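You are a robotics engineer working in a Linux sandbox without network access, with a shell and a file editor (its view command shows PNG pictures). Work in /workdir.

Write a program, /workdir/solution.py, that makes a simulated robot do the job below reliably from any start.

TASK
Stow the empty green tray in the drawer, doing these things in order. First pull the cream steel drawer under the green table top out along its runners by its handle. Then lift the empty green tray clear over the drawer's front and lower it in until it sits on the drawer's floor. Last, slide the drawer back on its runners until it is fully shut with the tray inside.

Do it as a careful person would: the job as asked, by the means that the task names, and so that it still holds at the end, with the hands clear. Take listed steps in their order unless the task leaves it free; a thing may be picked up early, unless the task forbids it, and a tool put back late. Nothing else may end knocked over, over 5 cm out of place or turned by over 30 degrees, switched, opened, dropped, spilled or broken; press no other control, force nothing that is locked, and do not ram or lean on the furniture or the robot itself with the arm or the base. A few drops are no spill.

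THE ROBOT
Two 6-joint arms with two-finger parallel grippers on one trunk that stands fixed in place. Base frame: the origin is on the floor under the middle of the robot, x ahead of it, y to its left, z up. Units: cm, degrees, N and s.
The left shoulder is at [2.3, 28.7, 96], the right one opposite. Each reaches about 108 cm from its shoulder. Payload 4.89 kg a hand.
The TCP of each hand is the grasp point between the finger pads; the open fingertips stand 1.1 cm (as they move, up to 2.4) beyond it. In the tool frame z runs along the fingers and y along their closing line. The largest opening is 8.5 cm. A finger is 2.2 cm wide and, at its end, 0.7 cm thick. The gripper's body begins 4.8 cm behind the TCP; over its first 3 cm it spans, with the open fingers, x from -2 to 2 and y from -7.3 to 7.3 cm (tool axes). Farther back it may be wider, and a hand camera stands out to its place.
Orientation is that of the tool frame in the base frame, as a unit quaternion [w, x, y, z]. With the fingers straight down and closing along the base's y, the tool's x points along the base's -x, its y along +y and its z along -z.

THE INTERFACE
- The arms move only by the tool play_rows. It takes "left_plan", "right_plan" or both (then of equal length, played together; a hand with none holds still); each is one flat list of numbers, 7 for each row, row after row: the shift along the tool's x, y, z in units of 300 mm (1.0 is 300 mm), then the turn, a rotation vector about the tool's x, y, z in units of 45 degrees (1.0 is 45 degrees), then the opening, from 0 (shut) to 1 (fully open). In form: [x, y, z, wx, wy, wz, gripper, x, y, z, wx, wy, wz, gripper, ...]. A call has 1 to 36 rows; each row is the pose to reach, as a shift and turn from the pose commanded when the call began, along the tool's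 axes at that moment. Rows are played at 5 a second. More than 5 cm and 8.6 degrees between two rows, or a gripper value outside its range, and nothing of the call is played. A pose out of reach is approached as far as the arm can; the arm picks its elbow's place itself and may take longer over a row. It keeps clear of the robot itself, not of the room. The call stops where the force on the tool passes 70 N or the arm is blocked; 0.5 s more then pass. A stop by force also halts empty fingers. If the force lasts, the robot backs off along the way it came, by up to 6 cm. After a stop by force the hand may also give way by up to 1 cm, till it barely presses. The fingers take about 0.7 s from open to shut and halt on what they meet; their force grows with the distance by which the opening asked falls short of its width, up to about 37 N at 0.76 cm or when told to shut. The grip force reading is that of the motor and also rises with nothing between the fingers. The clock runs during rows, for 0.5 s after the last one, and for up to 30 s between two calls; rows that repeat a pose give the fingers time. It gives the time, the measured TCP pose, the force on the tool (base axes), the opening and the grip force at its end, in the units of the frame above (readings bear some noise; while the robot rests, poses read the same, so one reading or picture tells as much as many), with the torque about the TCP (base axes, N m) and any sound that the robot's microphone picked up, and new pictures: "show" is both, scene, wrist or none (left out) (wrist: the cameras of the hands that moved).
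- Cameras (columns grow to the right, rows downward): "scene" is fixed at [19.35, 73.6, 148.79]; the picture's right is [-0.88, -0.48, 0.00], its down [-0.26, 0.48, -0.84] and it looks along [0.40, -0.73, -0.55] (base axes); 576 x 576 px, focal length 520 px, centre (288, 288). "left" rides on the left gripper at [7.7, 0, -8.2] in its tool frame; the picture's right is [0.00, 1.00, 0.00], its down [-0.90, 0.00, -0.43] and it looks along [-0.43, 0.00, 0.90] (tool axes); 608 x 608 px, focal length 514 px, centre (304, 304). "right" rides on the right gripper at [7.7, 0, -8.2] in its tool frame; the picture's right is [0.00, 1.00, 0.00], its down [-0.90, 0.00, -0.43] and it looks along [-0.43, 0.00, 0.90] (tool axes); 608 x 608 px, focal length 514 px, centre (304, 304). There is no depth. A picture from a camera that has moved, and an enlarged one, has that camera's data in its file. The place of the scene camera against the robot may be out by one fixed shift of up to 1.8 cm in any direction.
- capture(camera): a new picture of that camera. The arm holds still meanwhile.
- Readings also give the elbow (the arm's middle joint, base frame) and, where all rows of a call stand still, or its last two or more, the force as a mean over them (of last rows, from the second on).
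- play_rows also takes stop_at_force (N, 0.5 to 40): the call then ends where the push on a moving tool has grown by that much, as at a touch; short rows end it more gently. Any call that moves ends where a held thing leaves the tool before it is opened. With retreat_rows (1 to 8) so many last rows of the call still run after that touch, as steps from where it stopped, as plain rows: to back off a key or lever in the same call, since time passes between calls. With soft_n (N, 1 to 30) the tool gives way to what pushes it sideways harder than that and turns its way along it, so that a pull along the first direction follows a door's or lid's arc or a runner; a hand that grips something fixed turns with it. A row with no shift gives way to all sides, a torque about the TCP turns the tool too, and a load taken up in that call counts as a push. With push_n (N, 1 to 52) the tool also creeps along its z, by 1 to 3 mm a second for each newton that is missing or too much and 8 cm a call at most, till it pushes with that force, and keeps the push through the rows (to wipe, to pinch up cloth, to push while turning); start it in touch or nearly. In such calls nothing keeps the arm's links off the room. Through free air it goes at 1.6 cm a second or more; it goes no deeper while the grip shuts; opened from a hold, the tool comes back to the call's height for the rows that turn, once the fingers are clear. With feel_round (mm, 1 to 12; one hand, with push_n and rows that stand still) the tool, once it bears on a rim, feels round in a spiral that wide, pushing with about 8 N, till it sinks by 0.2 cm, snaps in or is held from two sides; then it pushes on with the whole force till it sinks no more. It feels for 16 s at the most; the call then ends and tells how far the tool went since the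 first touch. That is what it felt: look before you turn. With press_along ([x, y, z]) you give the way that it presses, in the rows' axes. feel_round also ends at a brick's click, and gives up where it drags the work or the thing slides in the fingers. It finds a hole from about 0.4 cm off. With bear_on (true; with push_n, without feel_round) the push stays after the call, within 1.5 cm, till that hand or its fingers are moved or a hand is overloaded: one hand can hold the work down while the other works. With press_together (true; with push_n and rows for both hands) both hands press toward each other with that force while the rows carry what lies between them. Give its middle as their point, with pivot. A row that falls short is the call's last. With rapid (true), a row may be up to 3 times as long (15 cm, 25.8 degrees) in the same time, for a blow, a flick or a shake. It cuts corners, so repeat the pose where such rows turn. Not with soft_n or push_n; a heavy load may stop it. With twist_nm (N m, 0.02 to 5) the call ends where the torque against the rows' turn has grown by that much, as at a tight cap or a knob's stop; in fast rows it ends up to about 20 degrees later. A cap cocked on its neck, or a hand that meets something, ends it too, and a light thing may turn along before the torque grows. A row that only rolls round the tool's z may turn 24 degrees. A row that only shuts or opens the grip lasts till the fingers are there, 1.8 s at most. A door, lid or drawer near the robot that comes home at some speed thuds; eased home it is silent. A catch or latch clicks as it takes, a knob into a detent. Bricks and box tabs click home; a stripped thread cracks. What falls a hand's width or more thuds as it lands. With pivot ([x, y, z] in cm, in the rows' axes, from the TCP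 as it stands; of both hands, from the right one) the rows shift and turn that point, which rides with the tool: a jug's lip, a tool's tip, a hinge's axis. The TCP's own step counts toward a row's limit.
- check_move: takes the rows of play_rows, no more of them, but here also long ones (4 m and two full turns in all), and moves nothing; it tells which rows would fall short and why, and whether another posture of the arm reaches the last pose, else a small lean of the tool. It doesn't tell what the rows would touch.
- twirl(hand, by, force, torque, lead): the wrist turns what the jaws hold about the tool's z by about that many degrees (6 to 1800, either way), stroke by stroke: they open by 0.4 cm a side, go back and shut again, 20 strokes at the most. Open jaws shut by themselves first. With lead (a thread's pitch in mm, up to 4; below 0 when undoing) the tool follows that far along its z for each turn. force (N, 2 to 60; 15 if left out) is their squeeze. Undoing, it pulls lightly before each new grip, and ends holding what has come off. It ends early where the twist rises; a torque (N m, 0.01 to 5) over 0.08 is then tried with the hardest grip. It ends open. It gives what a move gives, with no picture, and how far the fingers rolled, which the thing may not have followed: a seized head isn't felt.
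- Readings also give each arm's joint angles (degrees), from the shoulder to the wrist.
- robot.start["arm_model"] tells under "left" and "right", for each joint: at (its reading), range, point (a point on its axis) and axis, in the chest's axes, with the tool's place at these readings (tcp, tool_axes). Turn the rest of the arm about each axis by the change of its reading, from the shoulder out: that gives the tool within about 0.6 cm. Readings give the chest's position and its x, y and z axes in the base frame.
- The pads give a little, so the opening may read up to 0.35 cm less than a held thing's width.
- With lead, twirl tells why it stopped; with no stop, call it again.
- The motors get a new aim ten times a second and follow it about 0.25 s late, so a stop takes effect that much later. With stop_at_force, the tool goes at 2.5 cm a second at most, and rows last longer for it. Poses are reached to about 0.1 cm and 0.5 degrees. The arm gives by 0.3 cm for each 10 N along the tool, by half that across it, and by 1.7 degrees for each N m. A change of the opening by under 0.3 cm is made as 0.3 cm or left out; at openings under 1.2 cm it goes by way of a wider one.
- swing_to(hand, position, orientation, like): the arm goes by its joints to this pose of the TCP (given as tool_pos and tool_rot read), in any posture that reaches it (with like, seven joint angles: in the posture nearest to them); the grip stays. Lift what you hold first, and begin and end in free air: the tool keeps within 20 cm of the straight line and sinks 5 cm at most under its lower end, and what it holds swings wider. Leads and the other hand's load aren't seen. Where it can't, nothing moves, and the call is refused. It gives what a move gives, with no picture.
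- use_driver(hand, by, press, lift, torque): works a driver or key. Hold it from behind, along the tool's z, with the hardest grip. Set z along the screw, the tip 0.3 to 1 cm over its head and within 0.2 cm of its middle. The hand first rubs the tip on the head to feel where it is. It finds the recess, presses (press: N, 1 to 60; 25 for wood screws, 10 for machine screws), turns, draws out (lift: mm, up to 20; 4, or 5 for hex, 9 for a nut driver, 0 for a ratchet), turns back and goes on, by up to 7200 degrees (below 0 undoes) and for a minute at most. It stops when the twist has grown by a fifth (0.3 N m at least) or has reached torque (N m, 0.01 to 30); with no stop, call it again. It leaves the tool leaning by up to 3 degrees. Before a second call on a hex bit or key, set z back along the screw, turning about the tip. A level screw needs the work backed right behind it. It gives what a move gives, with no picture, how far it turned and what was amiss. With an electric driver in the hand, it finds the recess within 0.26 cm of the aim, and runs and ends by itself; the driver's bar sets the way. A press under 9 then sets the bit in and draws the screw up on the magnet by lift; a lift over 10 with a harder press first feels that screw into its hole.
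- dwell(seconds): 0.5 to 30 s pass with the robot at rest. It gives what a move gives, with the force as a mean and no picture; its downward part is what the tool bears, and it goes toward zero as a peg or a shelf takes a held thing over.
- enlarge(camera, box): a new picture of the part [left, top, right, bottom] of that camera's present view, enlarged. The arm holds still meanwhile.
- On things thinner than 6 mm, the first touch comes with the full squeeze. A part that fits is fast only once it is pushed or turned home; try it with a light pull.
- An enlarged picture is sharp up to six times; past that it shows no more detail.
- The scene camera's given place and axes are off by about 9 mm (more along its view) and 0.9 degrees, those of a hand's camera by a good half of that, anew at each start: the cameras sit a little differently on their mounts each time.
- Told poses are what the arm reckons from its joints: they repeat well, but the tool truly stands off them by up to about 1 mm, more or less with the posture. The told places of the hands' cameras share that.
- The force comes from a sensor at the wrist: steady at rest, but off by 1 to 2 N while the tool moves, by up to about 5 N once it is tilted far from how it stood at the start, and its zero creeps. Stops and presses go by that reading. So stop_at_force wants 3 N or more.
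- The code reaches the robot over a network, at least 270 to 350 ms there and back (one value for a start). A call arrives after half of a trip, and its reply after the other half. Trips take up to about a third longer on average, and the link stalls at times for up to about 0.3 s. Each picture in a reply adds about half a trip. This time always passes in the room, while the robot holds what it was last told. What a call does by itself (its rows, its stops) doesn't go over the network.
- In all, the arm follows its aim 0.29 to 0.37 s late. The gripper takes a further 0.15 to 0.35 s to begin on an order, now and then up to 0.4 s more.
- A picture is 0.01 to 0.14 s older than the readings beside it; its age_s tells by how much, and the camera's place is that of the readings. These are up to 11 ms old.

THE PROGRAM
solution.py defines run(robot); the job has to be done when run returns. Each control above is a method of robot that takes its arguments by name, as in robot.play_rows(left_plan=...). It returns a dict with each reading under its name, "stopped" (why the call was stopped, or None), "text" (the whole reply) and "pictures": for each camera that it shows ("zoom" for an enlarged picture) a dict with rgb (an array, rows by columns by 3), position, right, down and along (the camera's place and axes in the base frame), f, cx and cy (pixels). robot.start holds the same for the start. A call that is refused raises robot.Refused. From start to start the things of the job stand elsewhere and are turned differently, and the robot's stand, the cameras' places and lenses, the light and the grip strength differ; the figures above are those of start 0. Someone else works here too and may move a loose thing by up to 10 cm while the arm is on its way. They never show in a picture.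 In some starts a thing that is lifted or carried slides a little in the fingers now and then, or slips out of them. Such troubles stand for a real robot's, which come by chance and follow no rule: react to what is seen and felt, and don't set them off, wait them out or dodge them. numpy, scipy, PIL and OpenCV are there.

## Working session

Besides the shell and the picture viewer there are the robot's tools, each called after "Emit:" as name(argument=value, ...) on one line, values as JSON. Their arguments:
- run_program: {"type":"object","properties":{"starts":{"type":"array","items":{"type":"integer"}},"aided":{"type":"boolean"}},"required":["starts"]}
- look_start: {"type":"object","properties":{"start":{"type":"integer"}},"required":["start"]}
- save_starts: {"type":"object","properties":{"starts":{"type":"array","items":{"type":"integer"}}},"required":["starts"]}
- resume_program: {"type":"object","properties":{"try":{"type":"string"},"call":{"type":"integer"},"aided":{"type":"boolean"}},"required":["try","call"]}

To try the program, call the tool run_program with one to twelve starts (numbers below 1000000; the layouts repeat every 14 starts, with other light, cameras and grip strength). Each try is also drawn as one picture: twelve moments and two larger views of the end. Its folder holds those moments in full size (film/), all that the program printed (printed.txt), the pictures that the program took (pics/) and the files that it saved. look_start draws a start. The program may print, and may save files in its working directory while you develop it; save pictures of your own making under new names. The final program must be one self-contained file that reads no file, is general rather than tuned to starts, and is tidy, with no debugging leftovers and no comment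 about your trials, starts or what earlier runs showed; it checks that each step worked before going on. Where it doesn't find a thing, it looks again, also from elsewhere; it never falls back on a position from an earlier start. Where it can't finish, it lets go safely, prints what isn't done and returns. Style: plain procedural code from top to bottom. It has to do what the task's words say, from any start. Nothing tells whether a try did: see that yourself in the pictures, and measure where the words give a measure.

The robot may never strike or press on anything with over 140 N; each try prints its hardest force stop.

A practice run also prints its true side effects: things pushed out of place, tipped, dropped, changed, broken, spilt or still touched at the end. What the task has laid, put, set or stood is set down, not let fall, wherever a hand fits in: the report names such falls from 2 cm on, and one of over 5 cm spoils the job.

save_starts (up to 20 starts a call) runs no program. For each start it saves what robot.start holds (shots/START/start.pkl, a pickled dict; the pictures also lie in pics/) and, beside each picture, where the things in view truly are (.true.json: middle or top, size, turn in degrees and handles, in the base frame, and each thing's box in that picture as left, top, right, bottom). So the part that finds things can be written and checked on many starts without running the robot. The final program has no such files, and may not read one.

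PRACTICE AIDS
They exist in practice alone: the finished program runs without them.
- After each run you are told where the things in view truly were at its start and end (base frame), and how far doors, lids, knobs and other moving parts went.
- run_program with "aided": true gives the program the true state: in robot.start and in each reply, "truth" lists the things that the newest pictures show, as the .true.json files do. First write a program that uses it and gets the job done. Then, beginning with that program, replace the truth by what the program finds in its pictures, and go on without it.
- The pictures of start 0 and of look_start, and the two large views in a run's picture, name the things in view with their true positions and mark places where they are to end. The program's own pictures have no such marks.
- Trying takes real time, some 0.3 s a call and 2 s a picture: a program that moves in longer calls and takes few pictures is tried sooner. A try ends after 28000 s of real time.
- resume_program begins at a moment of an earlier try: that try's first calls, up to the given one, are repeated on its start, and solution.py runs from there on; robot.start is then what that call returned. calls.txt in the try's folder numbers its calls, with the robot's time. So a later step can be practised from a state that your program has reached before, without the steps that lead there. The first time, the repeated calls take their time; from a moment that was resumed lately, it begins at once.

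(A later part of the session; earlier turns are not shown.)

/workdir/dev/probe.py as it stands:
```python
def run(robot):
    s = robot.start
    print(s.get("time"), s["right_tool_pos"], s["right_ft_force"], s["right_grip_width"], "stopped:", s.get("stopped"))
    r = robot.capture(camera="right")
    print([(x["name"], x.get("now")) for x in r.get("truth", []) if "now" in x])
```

Emit:
resume_program(try="022_start5010", call=14, aided=true)

```text
start 5010: the program ran to its end; ended at 30 s after 1 calls; force stops 0; side effects: mould table drawer1 is still touched; picture: runs/024_start5010/film.png
truly, at the start (base frame, cm): moulding table tool drawer middle [95.5, -21.0, 64.9], slid to 0.0 (shut 0.0, open 36.0); nozzle tray middle [98.3, 19.4, 82.2], turned -116.0 degrees
truly, at the end (base frame, cm): moulding table tool drawer middle [95.5, -21.0, 64.9], slid to 0.0 (shut 0.0, open 36.0); nozzle tray middle [98.3, 19.4, 82.2], turned -116.0 degrees; scrap housing middle [93.0, -27.1, 82.2], turned -90.0 degrees; scrap housing middle [93.0, -13.1, 82.2], turned -90.0 degrees; scrap tray middle [97.0, -20.0, 83.0], turned -90.0 degrees; scrap housing middle [101.0, -27.1, 82.2], turned -90.0 degrees; scrap housing middle [101.0, -13.1, 82.2], turned -90.0 degrees
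truly, parts that move: moulding table tool drawer slides from 0 (shut) to 360 (open) mm: 0 at the start, 0 to 0 on the way, 0 at the end
29.6 [72.41, -20.87, 67.14] [1.7, -0.2, 1.4] 1.16 stopped: None
[('moulding table tool drawer', 0.0)]
```

Emit:
resume_program(try="022_start5010", call=54, aided=true)

```text
start 5010: the program ran to its end; ended at 153 s after 1 calls; force stops 0; side effects: mould table drawer1 is still touched; picture: runs/025_start5010/film.png
truly, at the start (base frame, cm): moulding table tool drawer middle [95.5, -21.0, 64.9], slid to 0.0 (shut 0.0, open 36.0); nozzle tray middle [98.3, 19.4, 82.2], turned -116.0 degrees
truly, at the end (base frame, cm): moulding table tool drawer middle [95.5, -21.0, 64.9], slid to 0.03 (shut 0.0, open 36.0); nozzle tray middle [97.9, -21.3, 63.7], turned -90.0 degrees; scrap housing middle [93.0, -27.1, 82.2], turned -90.0 degrees; scrap housing middle [93.0, -13.1, 82.2], turned -90.0 degrees; scrap tray middle [97.0, -20.0, 83.0], turned -90.0 degrees; scrap housing middle [101.0, -27.1, 82.2], turned -90.0 degrees; scrap housing middle [101.0, -13.1, 82.2], turned -90.0 degrees
truly, parts that move: moulding table tool drawer slides from 0 (shut) to 360 (open) mm: 0 at the start, 0 to 343.2 on the way, 0.3 at the end
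152.1 [72.44, -20.91, 67.09] [-17.0, -1.4, -1.3] 1.16 stopped: None
[('moulding table tool drawer', 0.03)]
```

Emit:
resume_program(try="022_start5010", call=55, aided=true)

```text
start 5010: the program ran to its end; ended at 157 s after 1 calls; force stops 0; side effects: mould table drawer1 is still touched; picture: runs/026_start5010/film.png
truly, at the start (base frame, cm): moulding table tool drawer middle [95.5, -21.0, 64.9], slid to 0.0 (shut 0.0, open 36.0); nozzle tray middle [98.3, 19.4, 82.2], turned -116.0 degrees
truly, at the end (base frame, cm): moulding table tool drawer middle [95.5, -21.0, 64.9], slid to -0.0 (shut 0.0, open 36.0); scrap housing middle [93.0, -27.1, 82.2], turned -90.0 degrees; scrap housing middle [93.0, -13.1, 82.2], turned -90.0 degrees; scrap tray middle [97.0, -20.0, 83.0], turned -90.0 degrees; scrap housing middle [101.0, -27.1, 82.2], turned -90.0 degrees; scrap housing middle [101.0, -13.1, 82.2], turned -90.0 degrees
truly, parts that move: moulding table tool drawer slides from 0 (shut) to 360 (open) mm: 0 at the start, 0 to 0.3 on the way, -0 at the end
156.0 [72.47, -20.91, 67.09] [-18.5, -2.4, -1.0] 1.16 stopped: None
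[('moulding table tool drawer', -0.0)]
```

Emit:
resume_program(try="022_start5010", call=56, aided=true)

```text
start 5010: the program ran to its end; ended at 160 s after 1 calls; force stops 0; side effects: mould table drawer1 is still touched; picture: runs/027_start5010/film.png
truly, at the start (base frame, cm): moulding table tool drawer middle [95.5, -21.0, 64.9], slid to 0.0 (shut 0.0, open 36.0); nozzle tray middle [98.3, 19.4, 82.2], turned -116.0 degrees
truly, at the end (base frame, cm): moulding table tool drawer middle [95.5, -21.0, 64.9], slid to -0.0 (shut 0.0, open 36.0); scrap housing middle [93.0, -27.1, 82.2], turned -90.0 degrees; scrap housing middle [93.0, -13.1, 82.2], turned -90.0 degrees; scrap tray middle [97.0, -20.0, 83.0], turned -90.0 degrees; scrap housing middle [101.0, -27.1, 82.2], turned -90.0 degrees; scrap housing middle [101.0, -13.1, 82.2], turned -90.0 degrees
truly, parts that move: moulding table tool drawer slides from 0 (shut) to 360 (open) mm: 0 at the start, 0 to 0.3 on the way, -0 at the end
159.8 [72.49, -20.91, 67.08] [-38.2, -3.9, 0.3] 1.16 stopped: None
[('moulding table tool drawer', -0.0)]
```

```bash
cd /workdir && cp solution.py dev/probe.py && cp dev/main.py solution.py && md5sum solution.py
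```

```text
6a97a3a4bbcaba446d6968295554c2d9  solution.py
```

```bash
cd /workdir && md5sum solution.py dev/main.py && ls runs | grep -c start60
```

```text
6a97a3a4bbcaba446d6968295554c2d9  solution.py
6a97a3a4bbcaba446d6968295554c2d9  dev/main.py
0
```

Emit:
run_program(starts=[6000,6001,6002,6003,6004,6005,6006,6007,6008,6009])

```text
start 6000: the program ran to its end; ended at 184 s after 72 calls; force stops 0; side effects: none; picture: runs/028_start6000/film.png
truly, at the start (base frame, cm): moulding table tool drawer middle [95.5, -26.0, 64.9], slid to 0.0 (shut 0.0, open 36.0); nozzle tray middle [98.1, 17.8, 82.2], turned 45.0 degrees
truly, at the end (base frame, cm): moulding table tool drawer middle [95.5, -26.0, 64.9], slid to 0.0 (shut 0.0, open 36.0); nozzle tray middle [97.9, -26.5, 63.7], turned 0.0 degrees; scrap housing middle [93.0, -18.1, 82.2], turned -90.0 degrees; scrap housing middle [93.0, -32.1, 82.2], turned -90.0 degrees; scrap tray middle [97.0, -25.0, 83.0], turned -90.0 degrees; scrap housing middle [101.0, -18.1, 82.2], turned -90.0 degrees; scrap housing middle [101.0, -32.1, 82.2], turned -90.0 degrees
truly, parts that move: moulding table tool drawer slides from 0 (shut) to 360 (open) mm: 0 at the start, 0 to 346.6 on the way, 0 at the end
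Done: the tray is in the drawer and the drawer is shut.

start 6001: the program ran to its end; ended at 161 s after 57 calls; force stops 0; side effects: none; picture: runs/028_start6001/film.png
truly, at the start (base frame, cm): moulding table tool drawer middle [100.5, -21.0, 64.9], slid to 0.0 (shut 0.0, open 36.0); nozzle tray middle [100.3, 16.6, 82.2], turned -37.0 degrees
truly, at the end (base frame, cm): moulding table tool drawer middle [100.5, -21.0, 64.9], slid to 0.0 (shut 0.0, open 36.0); nozzle tray middle [102.9, -20.7, 63.7], turned 0.0 degrees; scrap housing middle [98.0, -13.1, 82.2], turned -90.0 degrees; scrap housing middle [98.0, -27.1, 82.2], turned -90.0 degrees; scrap tray middle [102.0, -20.0, 83.0], turned -90.0 degrees; scrap housing middle [106.0, -13.1, 82.2], turned -90.0 degrees; scrap housing middle [106.0, -27.1, 82.2], turned -90.0 degrees
truly, parts that move: moulding table tool drawer slides from 0 (shut) to 360 (open) mm: 0 at the start, 0 to 344.4 on the way, 0 at the end
Done: the tray is in the drawer and the drawer is shut.

start 6002: the program ran to its end; ended at 159 s after 57 calls; force stops 0; side effects: none; picture: runs/028_start6002/film.png
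truly, at the start (base frame, cm): moulding table tool drawer middle [100.5, -26.0, 64.9], slid to 0.0 (shut 0.0, open 36.0); nozzle tray middle [97.6, 16.8, 82.2], turned -115.0 degrees
truly, at the end (base frame, cm): moulding table tool drawer middle [100.5, -26.0, 64.9], slid to -0.0 (shut 0.0, open 36.0); nozzle tray middle [102.5, -25.9, 63.7], turned -90.0 degrees; scrap housing middle [98.0, -18.1, 82.2], turned -90.0 degrees; scrap housing middle [98.0, -32.1, 82.2], turned -90.0 degrees; scrap tray middle [102.0, -25.0, 83.0], turned -90.0 degrees; scrap housing middle [106.0, -18.1, 82.2], turned -90.0 degrees; scrap housing middle [106.0, -32.1, 82.2], turned -90.0 degrees
truly, parts that move: moulding table tool drawer slides from 0 (shut) to 360 (open) mm: 0 at the start, 0 to 341.7 on the way, -0 at the end
Done: the tray is in the drawer and the drawer is shut.

start 6003: the program ran to its end; ended at 157 s after 57 calls; force stops 0; side effects: none; picture: runs/028_start6003/film.png
truly, at the start (base frame, cm): moulding table tool drawer middle [90.5, -26.0, 64.9], slid to 0.0 (shut 0.0, open 36.0); nozzle tray middle [87.9, 11.7, 82.2], turned 52.0 degrees; scrap housing middle [88.0, -32.1, 82.2], turned -90.0 degrees; scrap housing middle [88.0, -18.1, 82.2], turned -90.0 degrees
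truly, at the end (base frame, cm): moulding table tool drawer middle [90.5, -26.0, 64.9], slid to 0.0 (shut 0.0, open 36.0); nozzle tray middle [92.7, -25.6, 63.7], turned 90.0 degrees; scrap housing middle [88.0, -18.1, 82.2], turned -90.0 degrees; scrap housing middle [88.0, -32.1, 82.2], turned -90.0 degrees; scrap tray middle [92.0, -25.0, 83.0], turned -90.0 degrees; scrap housing middle [96.0, -18.1, 82.2], turned -90.0 degrees; scrap housing middle [96.0, -32.1, 82.2], turned -90.0 degrees
truly, parts that move: moulding table tool drawer slides from 0 (shut) to 360 (open) mm: 0 at the start, 0 to 345.5 on the way, 0 at the end
Done: the tray is in the drawer and the drawer is shut.

start 6004: the program ran to its end; ended at 156 s after 57 calls; force stops 0; side effects: none; picture: runs/028_start6004/film.png
truly, at the start (base frame, cm): moulding table tool drawer middle [95.5, -21.0, 64.9], slid to 0.0 (shut 0.0, open 36.0); nozzle tray middle [98.3, 19.4, 82.2], turned -116.0 degrees; scrap housing middle [93.0, -27.1, 82.2], turned -90.0 degrees
truly, at the end (base frame, cm): moulding table tool drawer middle [95.5, -21.0, 64.9], slid to 0.0 (shut 0.0, open 36.0); nozzle tray middle [97.9, -21.6, 63.7], turned -90.0 degrees; scrap housing middle [93.0, -13.1, 82.2], turned -90.0 degrees; scrap housing middle [93.0, -27.1, 82.2], turned -90.0 degrees; scrap tray middle [97.0, -20.0, 83.0], turned -90.0 degrees; scrap housing middle [101.0, -13.1, 82.2], turned -90.0 degrees; scrap housing middle [101.0, -27.1, 82.2], turned -90.0 degrees
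truly, parts that move: moulding table tool drawer slides from 0 (shut) to 360 (open) mm: 0 at the start, 0 to 343.5 on the way, 0 at the end
Done: the tray is in the drawer and the drawer is shut.

start 6005: the program ran to its end; ended at 173 s after 69 calls; force stops 0; side effects: none; picture: runs/028_start6005/film.png
truly, at the start (base frame, cm): moulding table tool drawer middle [95.5, -26.0, 64.9], slid to 0.0 (shut 0.0, open 36.0); nozzle tray middle [96.3, 15.3, 82.2], turned 82.0 degrees; scrap housing middle [93.0, -32.1, 82.2], turned -90.0 degrees; scrap tray middle [97.0, -25.0, 83.0], turned -90.0 degrees; scrap housing middle [93.0, -18.1, 82.2], turned -90.0 degrees
truly, at the end (base frame, cm): moulding table tool drawer middle [95.5, -26.0, 64.9], slid to 0.0 (shut 0.0, open 36.0); nozzle tray middle [97.5, -25.6, 63.7], turned 90.0 degrees; scrap housing middle [93.0, -18.1, 82.2], turned -90.0 degrees; scrap housing middle [93.0, -32.1, 82.2], turned -90.0 degrees; scrap tray middle [97.0, -25.0, 83.0], turned -90.0 degrees; scrap housing middle [101.0, -18.1, 82.2], turned -90.0 degrees; scrap housing middle [101.0, -32.1, 82.2], turned -90.0 degrees
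truly, parts that move: moulding table tool drawer slides from 0 (shut) to 360 (open) mm: 0 at the start, 0 to 341.9 on the way, 0 at the end
Done: the tray is in the drawer and the drawer is shut.

start 6006: the program ran to its end; ended at 160 s after 57 calls; force stops 0; side effects: none; picture: runs/028_start6006/film.png
truly, at the start (base frame, cm): moulding table tool drawer middle [90.5, -21.0, 64.9], slid to 0.0 (shut 0.0, open 36.0); nozzle tray middle [92.1, 22.8, 82.2], turned 62.0 degrees; scrap housing middle [88.0, -27.1, 82.2], turned -90.0 degrees; scrap tray middle [92.0, -20.0, 83.0], turned -90.0 degrees; scrap housing middle [96.0, -27.1, 82.2], turned -90.0 degrees; scrap housing middle [88.0, -13.1, 82.2], turned -90.0 degrees
truly, at the end (base frame, cm): moulding table tool drawer middle [90.5, -21.0, 64.9], slid to 0.0 (shut 0.0, open 36.0); nozzle tray middle [92.7, -20.7, 63.7], turned 90.0 degrees; scrap housing middle [88.0, -13.1, 82.2], turned -90.0 degrees; scrap housing middle [88.0, -27.1, 82.2], turned -90.0 degrees; scrap tray middle [92.0, -20.0, 83.0], turned -90.0 degrees; scrap housing middle [96.0, -13.1, 82.2], turned -90.0 degrees; scrap housing middle [96.0, -27.1, 82.2], turned -90.0 degrees
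truly, parts that move: moulding table tool drawer slides from 0 (shut) to 360 (open) mm: 0 at the start, 0 to 346.6 on the way, 0 at the end
Done: the tray is in the drawer and the drawer is shut.

start 6007: the program ran to its end; ended at 189 s after 70 calls; force stops 0; side effects: none; picture: runs/028_start6007/film.png
truly, at the start (base frame, cm): moulding table tool drawer middle [90.5, -21.0, 64.9], slid to 0.0 (shut 0.0, open 36.0); nozzle tray middle [87.4, 22.8, 82.2], turned -80.0 degrees; scrap housing middle [88.0, -27.1, 82.2], turned -90.0 degrees
truly, at the end (base frame, cm): moulding table tool drawer middle [90.5, -21.0, 64.9], slid to -0.0 (shut 0.0, open 36.0); nozzle tray middle [92.6, -20.6, 63.7], turned -90.0 degrees; scrap housing middle [88.0, -13.1, 82.2], turned -90.0 degrees; scrap housing middle [88.0, -27.1, 82.2], turned -90.0 degrees; scrap tray middle [92.0, -20.0, 83.0], turned -90.0 degrees; scrap housing middle [96.0, -13.1, 82.2], turned -90.0 degrees; scrap housing middle [96.0, -27.1, 82.2], turned -90.0 degrees
truly, parts that move: moulding table tool drawer slides from 0 (shut) to 360 (open) mm: 0 at the start, 0 to 342.6 on the way, -0 at the end
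Done: the tray is in the drawer and the drawer is shut.

start 6008: the program ran to its end; ended at 158 s after 57 calls; force stops 0; side effects: none; picture: runs/028_start6008/film.png
truly, at the start (base frame, cm): moulding table tool drawer middle [100.5, -21.0, 64.9], slid to 0.0 (shut 0.0, open 36.0); nozzle tray middle [102.9, 22.2, 82.2], turned -118.0 degrees
truly, at the end (base frame, cm): moulding table tool drawer middle [100.5, -21.0, 64.9], slid to 0.0 (shut 0.0, open 36.0); nozzle tray middle [101.7, -22.4, 63.7], turned -180.0 degrees; scrap housing middle [98.0, -13.1, 82.2], turned -90.0 degrees; scrap housing middle [98.0, -27.1, 82.2], turned -90.0 degrees; scrap tray middle [102.0, -20.0, 83.0], turned -90.0 degrees; scrap housing middle [106.0, -13.1, 82.2], turned -90.0 degrees; scrap housing middle [106.0, -27.1, 82.2], turned -90.0 degrees
truly, parts that move: moulding table tool drawer slides from 0 (shut) to 360 (open) mm: 0 at the start, 0 to 342.4 on the way, 0 at the end
Done: the tray is in the drawer and the drawer is shut.

start 6009: the program ran to its end; ended at 157 s after 57 calls; force stops 0; side effects: none; picture: runs/028_start6009/film.png
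truly, at the start (base frame, cm): moulding table tool drawer middle [100.5, -26.0, 64.9], slid to 0.0 (shut 0.0, open 36.0); nozzle tray middle [103.5, 14.4, 82.2], turned 38.0 degrees
truly, at the end (base frame, cm): moulding table tool drawer middle [100.5, -26.0, 64.9], slid to 0.0 (shut 0.0, open 36.0); nozzle tray middle [102.6, -28.0, 63.7], turned 0.0 degrees; scrap housing middle [98.0, -18.1, 82.2], turned -90.0 degrees; scrap housing middle [98.0, -32.1, 82.2], turned -90.0 degrees; scrap tray middle [102.0, -25.0, 83.0], turned -90.0 degrees; scrap housing middle [106.0, -18.1, 82.2], turned -90.0 degrees; scrap housing middle [106.0, -32.1, 82.2], turned -90.0 degrees
truly, parts that move: moulding table tool drawer slides from 0 (shut) to 360 (open) mm: 0 at the start, 0 to 346.5 on the way, 0 at the end
Done: the tray is in the drawer and the drawer is shut.
```

```bash
cd /workdir && for s in 6001 6000 6005 6007; do echo -n "$s: "; awk '{printf "%s", ($4=="capture"?"C":"p")} END{print ""}' runs/028_start$s/calls.txt; done; cat dev/t16.py | head -60
```

```text
6001: ppCpCppCpCpppppppppCpCpCppCppCppppCppppppCpCppCpppppppppp
6000: ppCpCppCpCpppppppppCpCpCppCpppppCpCpCpppCppCppppCpppppppCpCppCpppppppppp
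6005: ppCpCppCpCpppppppppCpCpCppCppCpppCpCppCppCppppCppppppCpCppCpppppppppp
6007: ppCpCppCpCpppppppppCpCpCppCpppppCpCpCppCppCppppCppppppCpCppCpppppppppp
import glob,json,re,numpy as np
from PIL import Image
import main
from main import *
def load(f):
    j=json.load(open(f)); p={k:(np.array(v) if isinstance(v,list) else v) for k,v in j.items()}
    p['rgb']=np.array(Image.open(f[:-5]+'.png').convert('RGB')); return p
for r in sorted(glob.glob('../runs/019_*')+glob.glob('../runs/020_*')+glob.glob('../runs/022_*')):
    calls=[l.split() for l in open(r+'/calls.txt') if re.match(r'\d+ ',l)]
    if 56<len(calls)<62: continue
    pat=''.join('C' if c[3]=='capture' else '.' for c in calls)[20:]
    fs=sorted(glob.glob(r+'/pics/*_left.json')); learn_colour_cast('left',load(fs[0]))
    P=[load(f) for f in fs[1:]]; o=[]
    for a,b in zip(P,P[1:]):
        if 0.19<-a['right'][2]<0.22 and 0.19<b['right'][2]<0.22 and min(a['position'][2],b['position'][2])>103:
            v=[dict(p,rgb=p['rgb']/colour_cast['left']) for p in (a,b)]; v=[(p,tray_outline(p)) for p in v]
            if any(x[1] is None for x in v): continue
            t,s=tray_from_views(v); o.append(f"{np.round(t[0]).astype(int)} y{turn_vector(t[1])[2]%180:.0f}")
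    print(r[-4:],pat,*o,sep='  ')
```

View /workdir/runs/028_start6000/film.png

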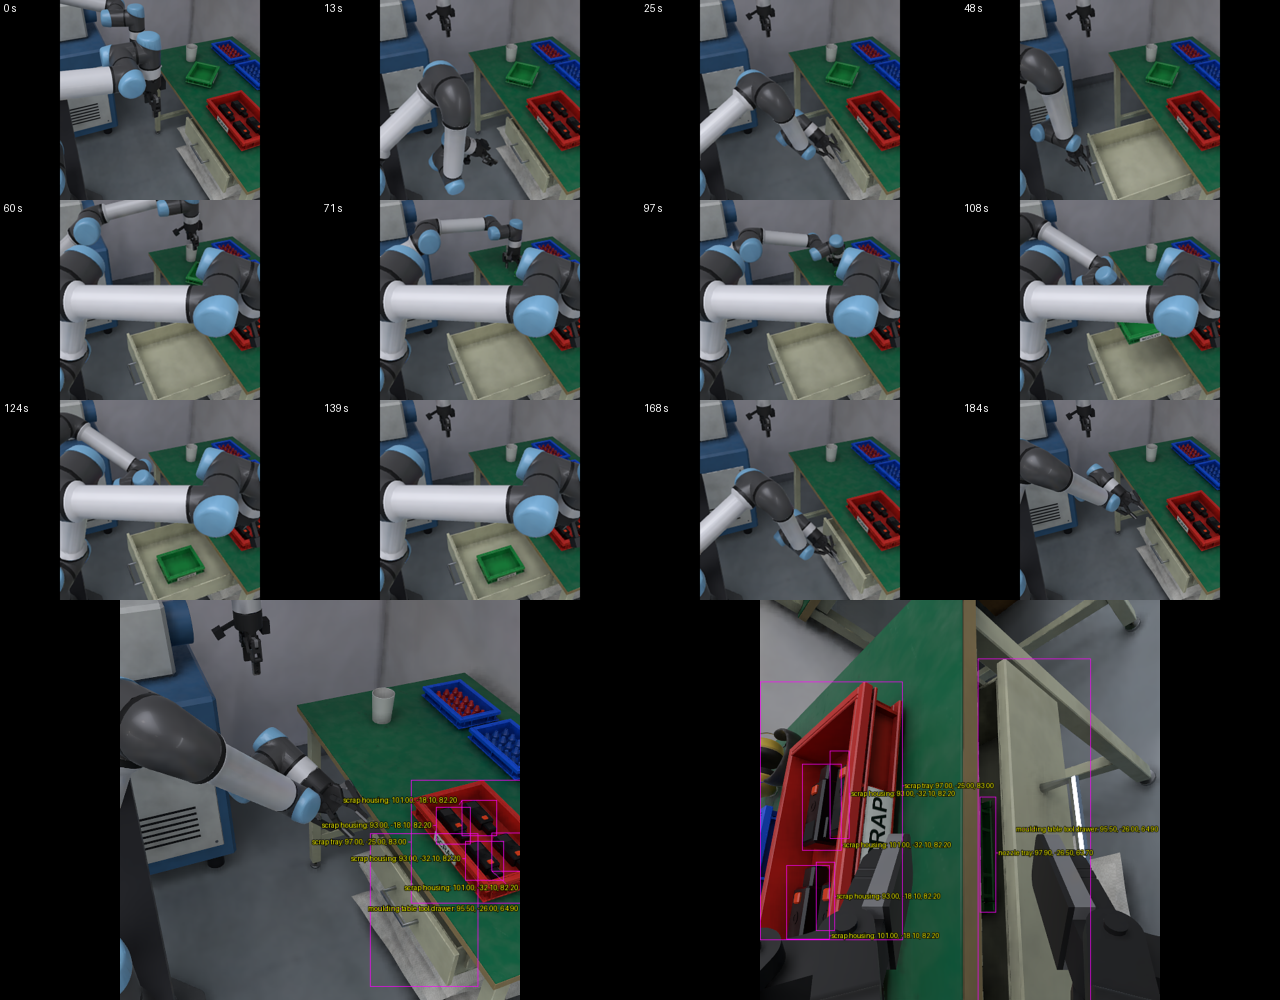

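View /workdir/runs/028_start6005/film.png

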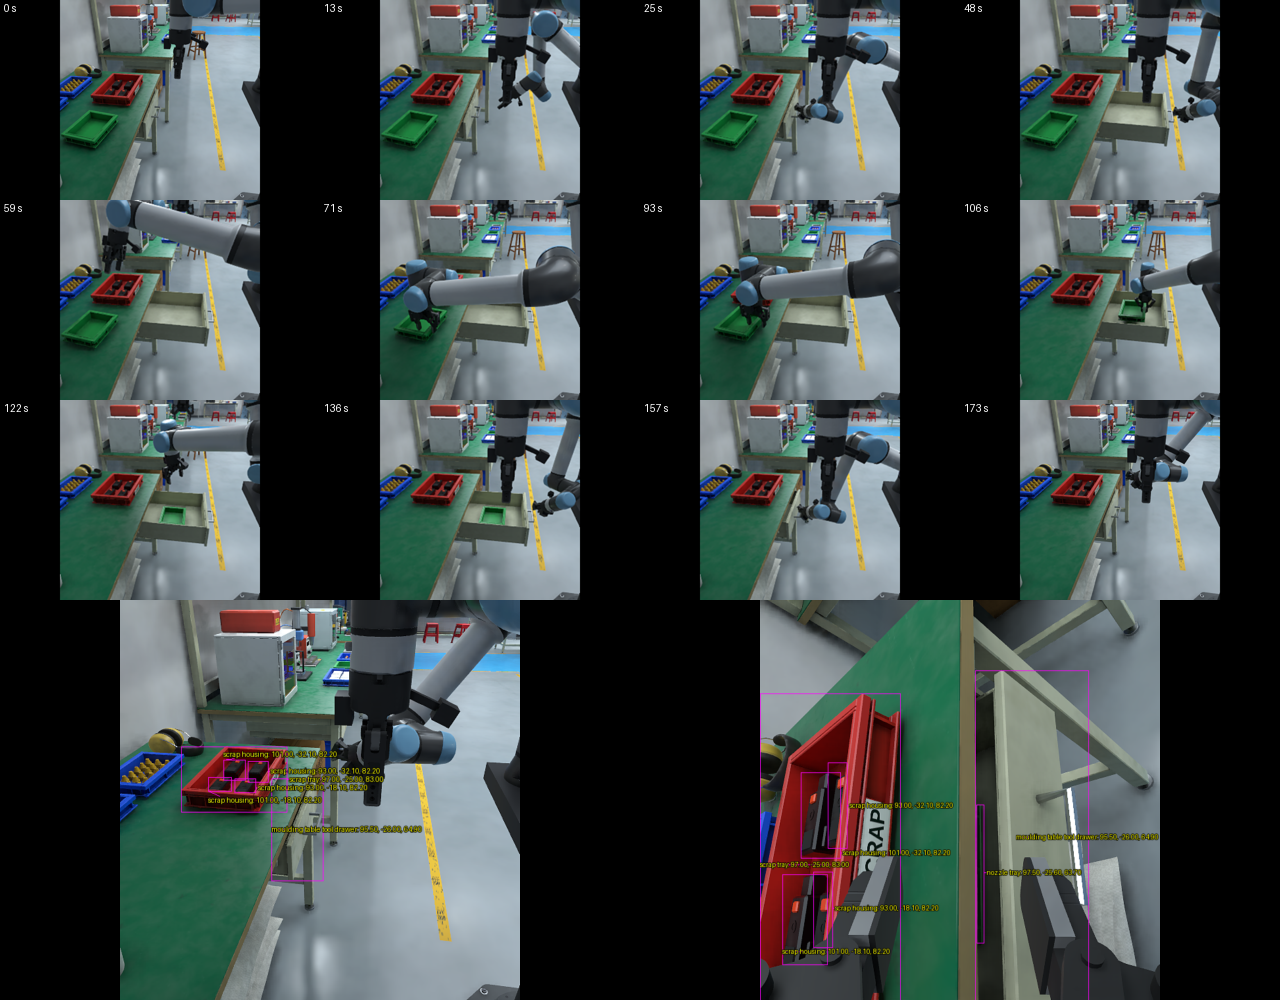

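View /workdir/runs/028_start6007/film.png

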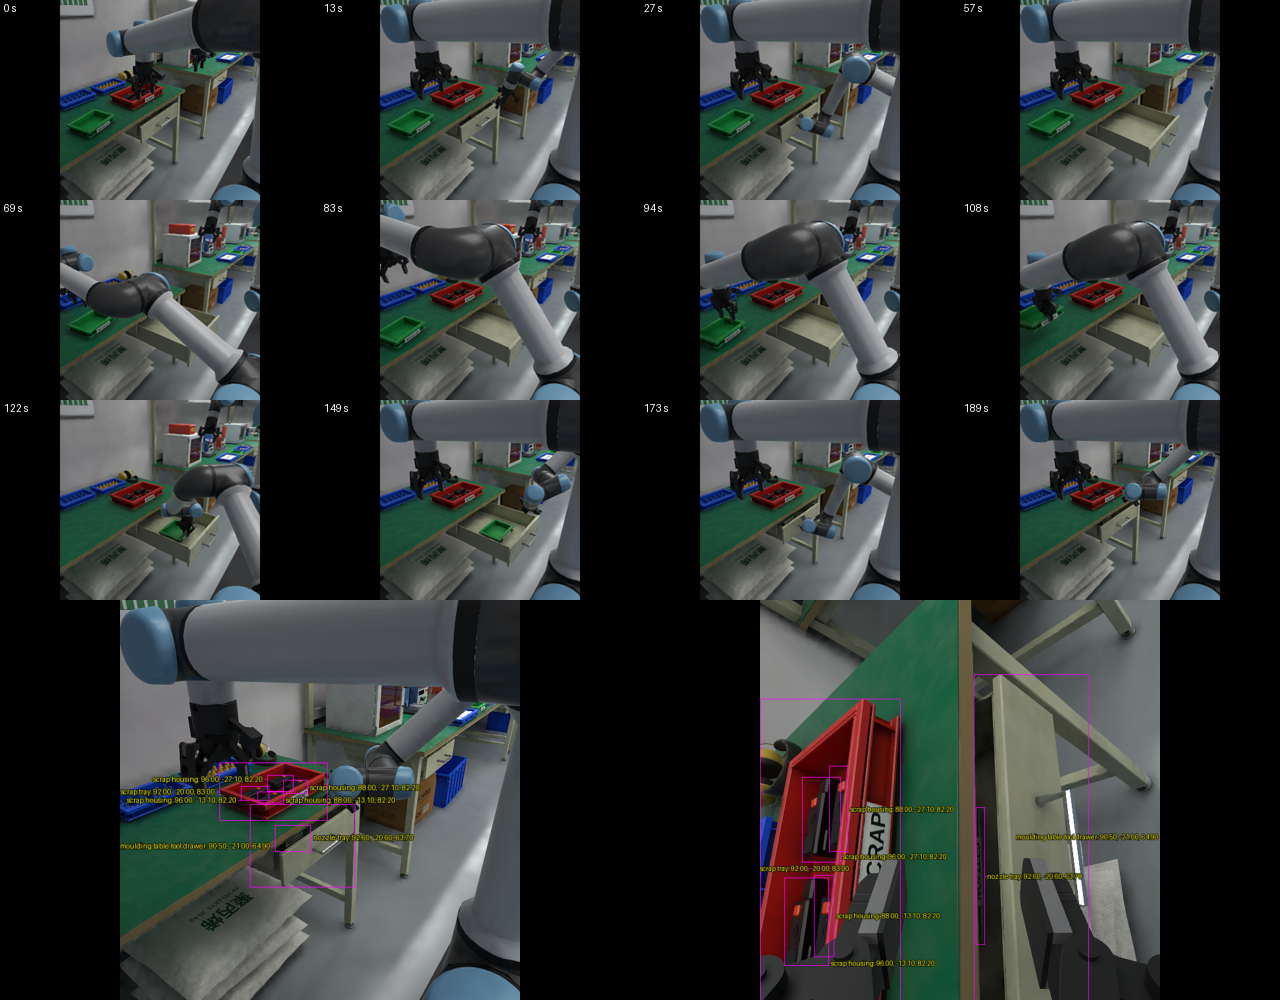

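```bash
cd /workdir/dev && sed "s#glob.glob('../runs/019_\*')+glob.glob('../runs/020_\*')+glob.glob('../runs/022_\*')#glob.glob('../runs/028_*')#" t16.py > t17.py && python t17.py; cd ..; for s in 6001 6000 6005 6007; do echo -n "$s: "; sed -n 25,34p runs/028_start$s/calls.txt | awk '{printf "%s:%s%s ", $1,$2,($4=="capture"?"C":"")} END{print ""}'; done; md5sum solution.py dev/main.py
```

```text
6000  .C.C..C.....C.C.C...C..C....C.......C.C..C..........  [98 18 82] y45  [106  21  82] y45
6005  .C.C..C..C...C.C..C..C....C......C.C..C..........  [97 15 82] y82  [94 11 82] y81  [ 64 -26  63] y90
6007  .C.C..C.....C.C.C..C..C....C......C.C..C..........  [87 23 82] y100  [85 32 82] y100
6001: 25:66.6 26:68.6 27:68.9C 28:70.7 29:74.7 30:75.0C 31:78.1 32:80.6 33:82.8 34:86.7 
6000: 25:64.2 26:65.3 27:65.6C 28:67.4 29:70.5 30:72.7 31:73.8 32:76.8 33:77.1C 34:78.6 
6005: 25:64.0 26:65.0 27:65.3C 28:66.9 29:71.0 30:71.2C 31:73.4 32:74.5 33:78.5 34:78.8C 
6007: 25:68.7 26:70.0 27:70.4C 28:72.3 29:75.6 30:77.6 31:78.9 32:82.8 33:83.2C 34:85.0 
6a97a3a4bbcaba446d6968295554c2d9  solution.py
6a97a3a4bbcaba446d6968295554c2d9  dev/main.py
```

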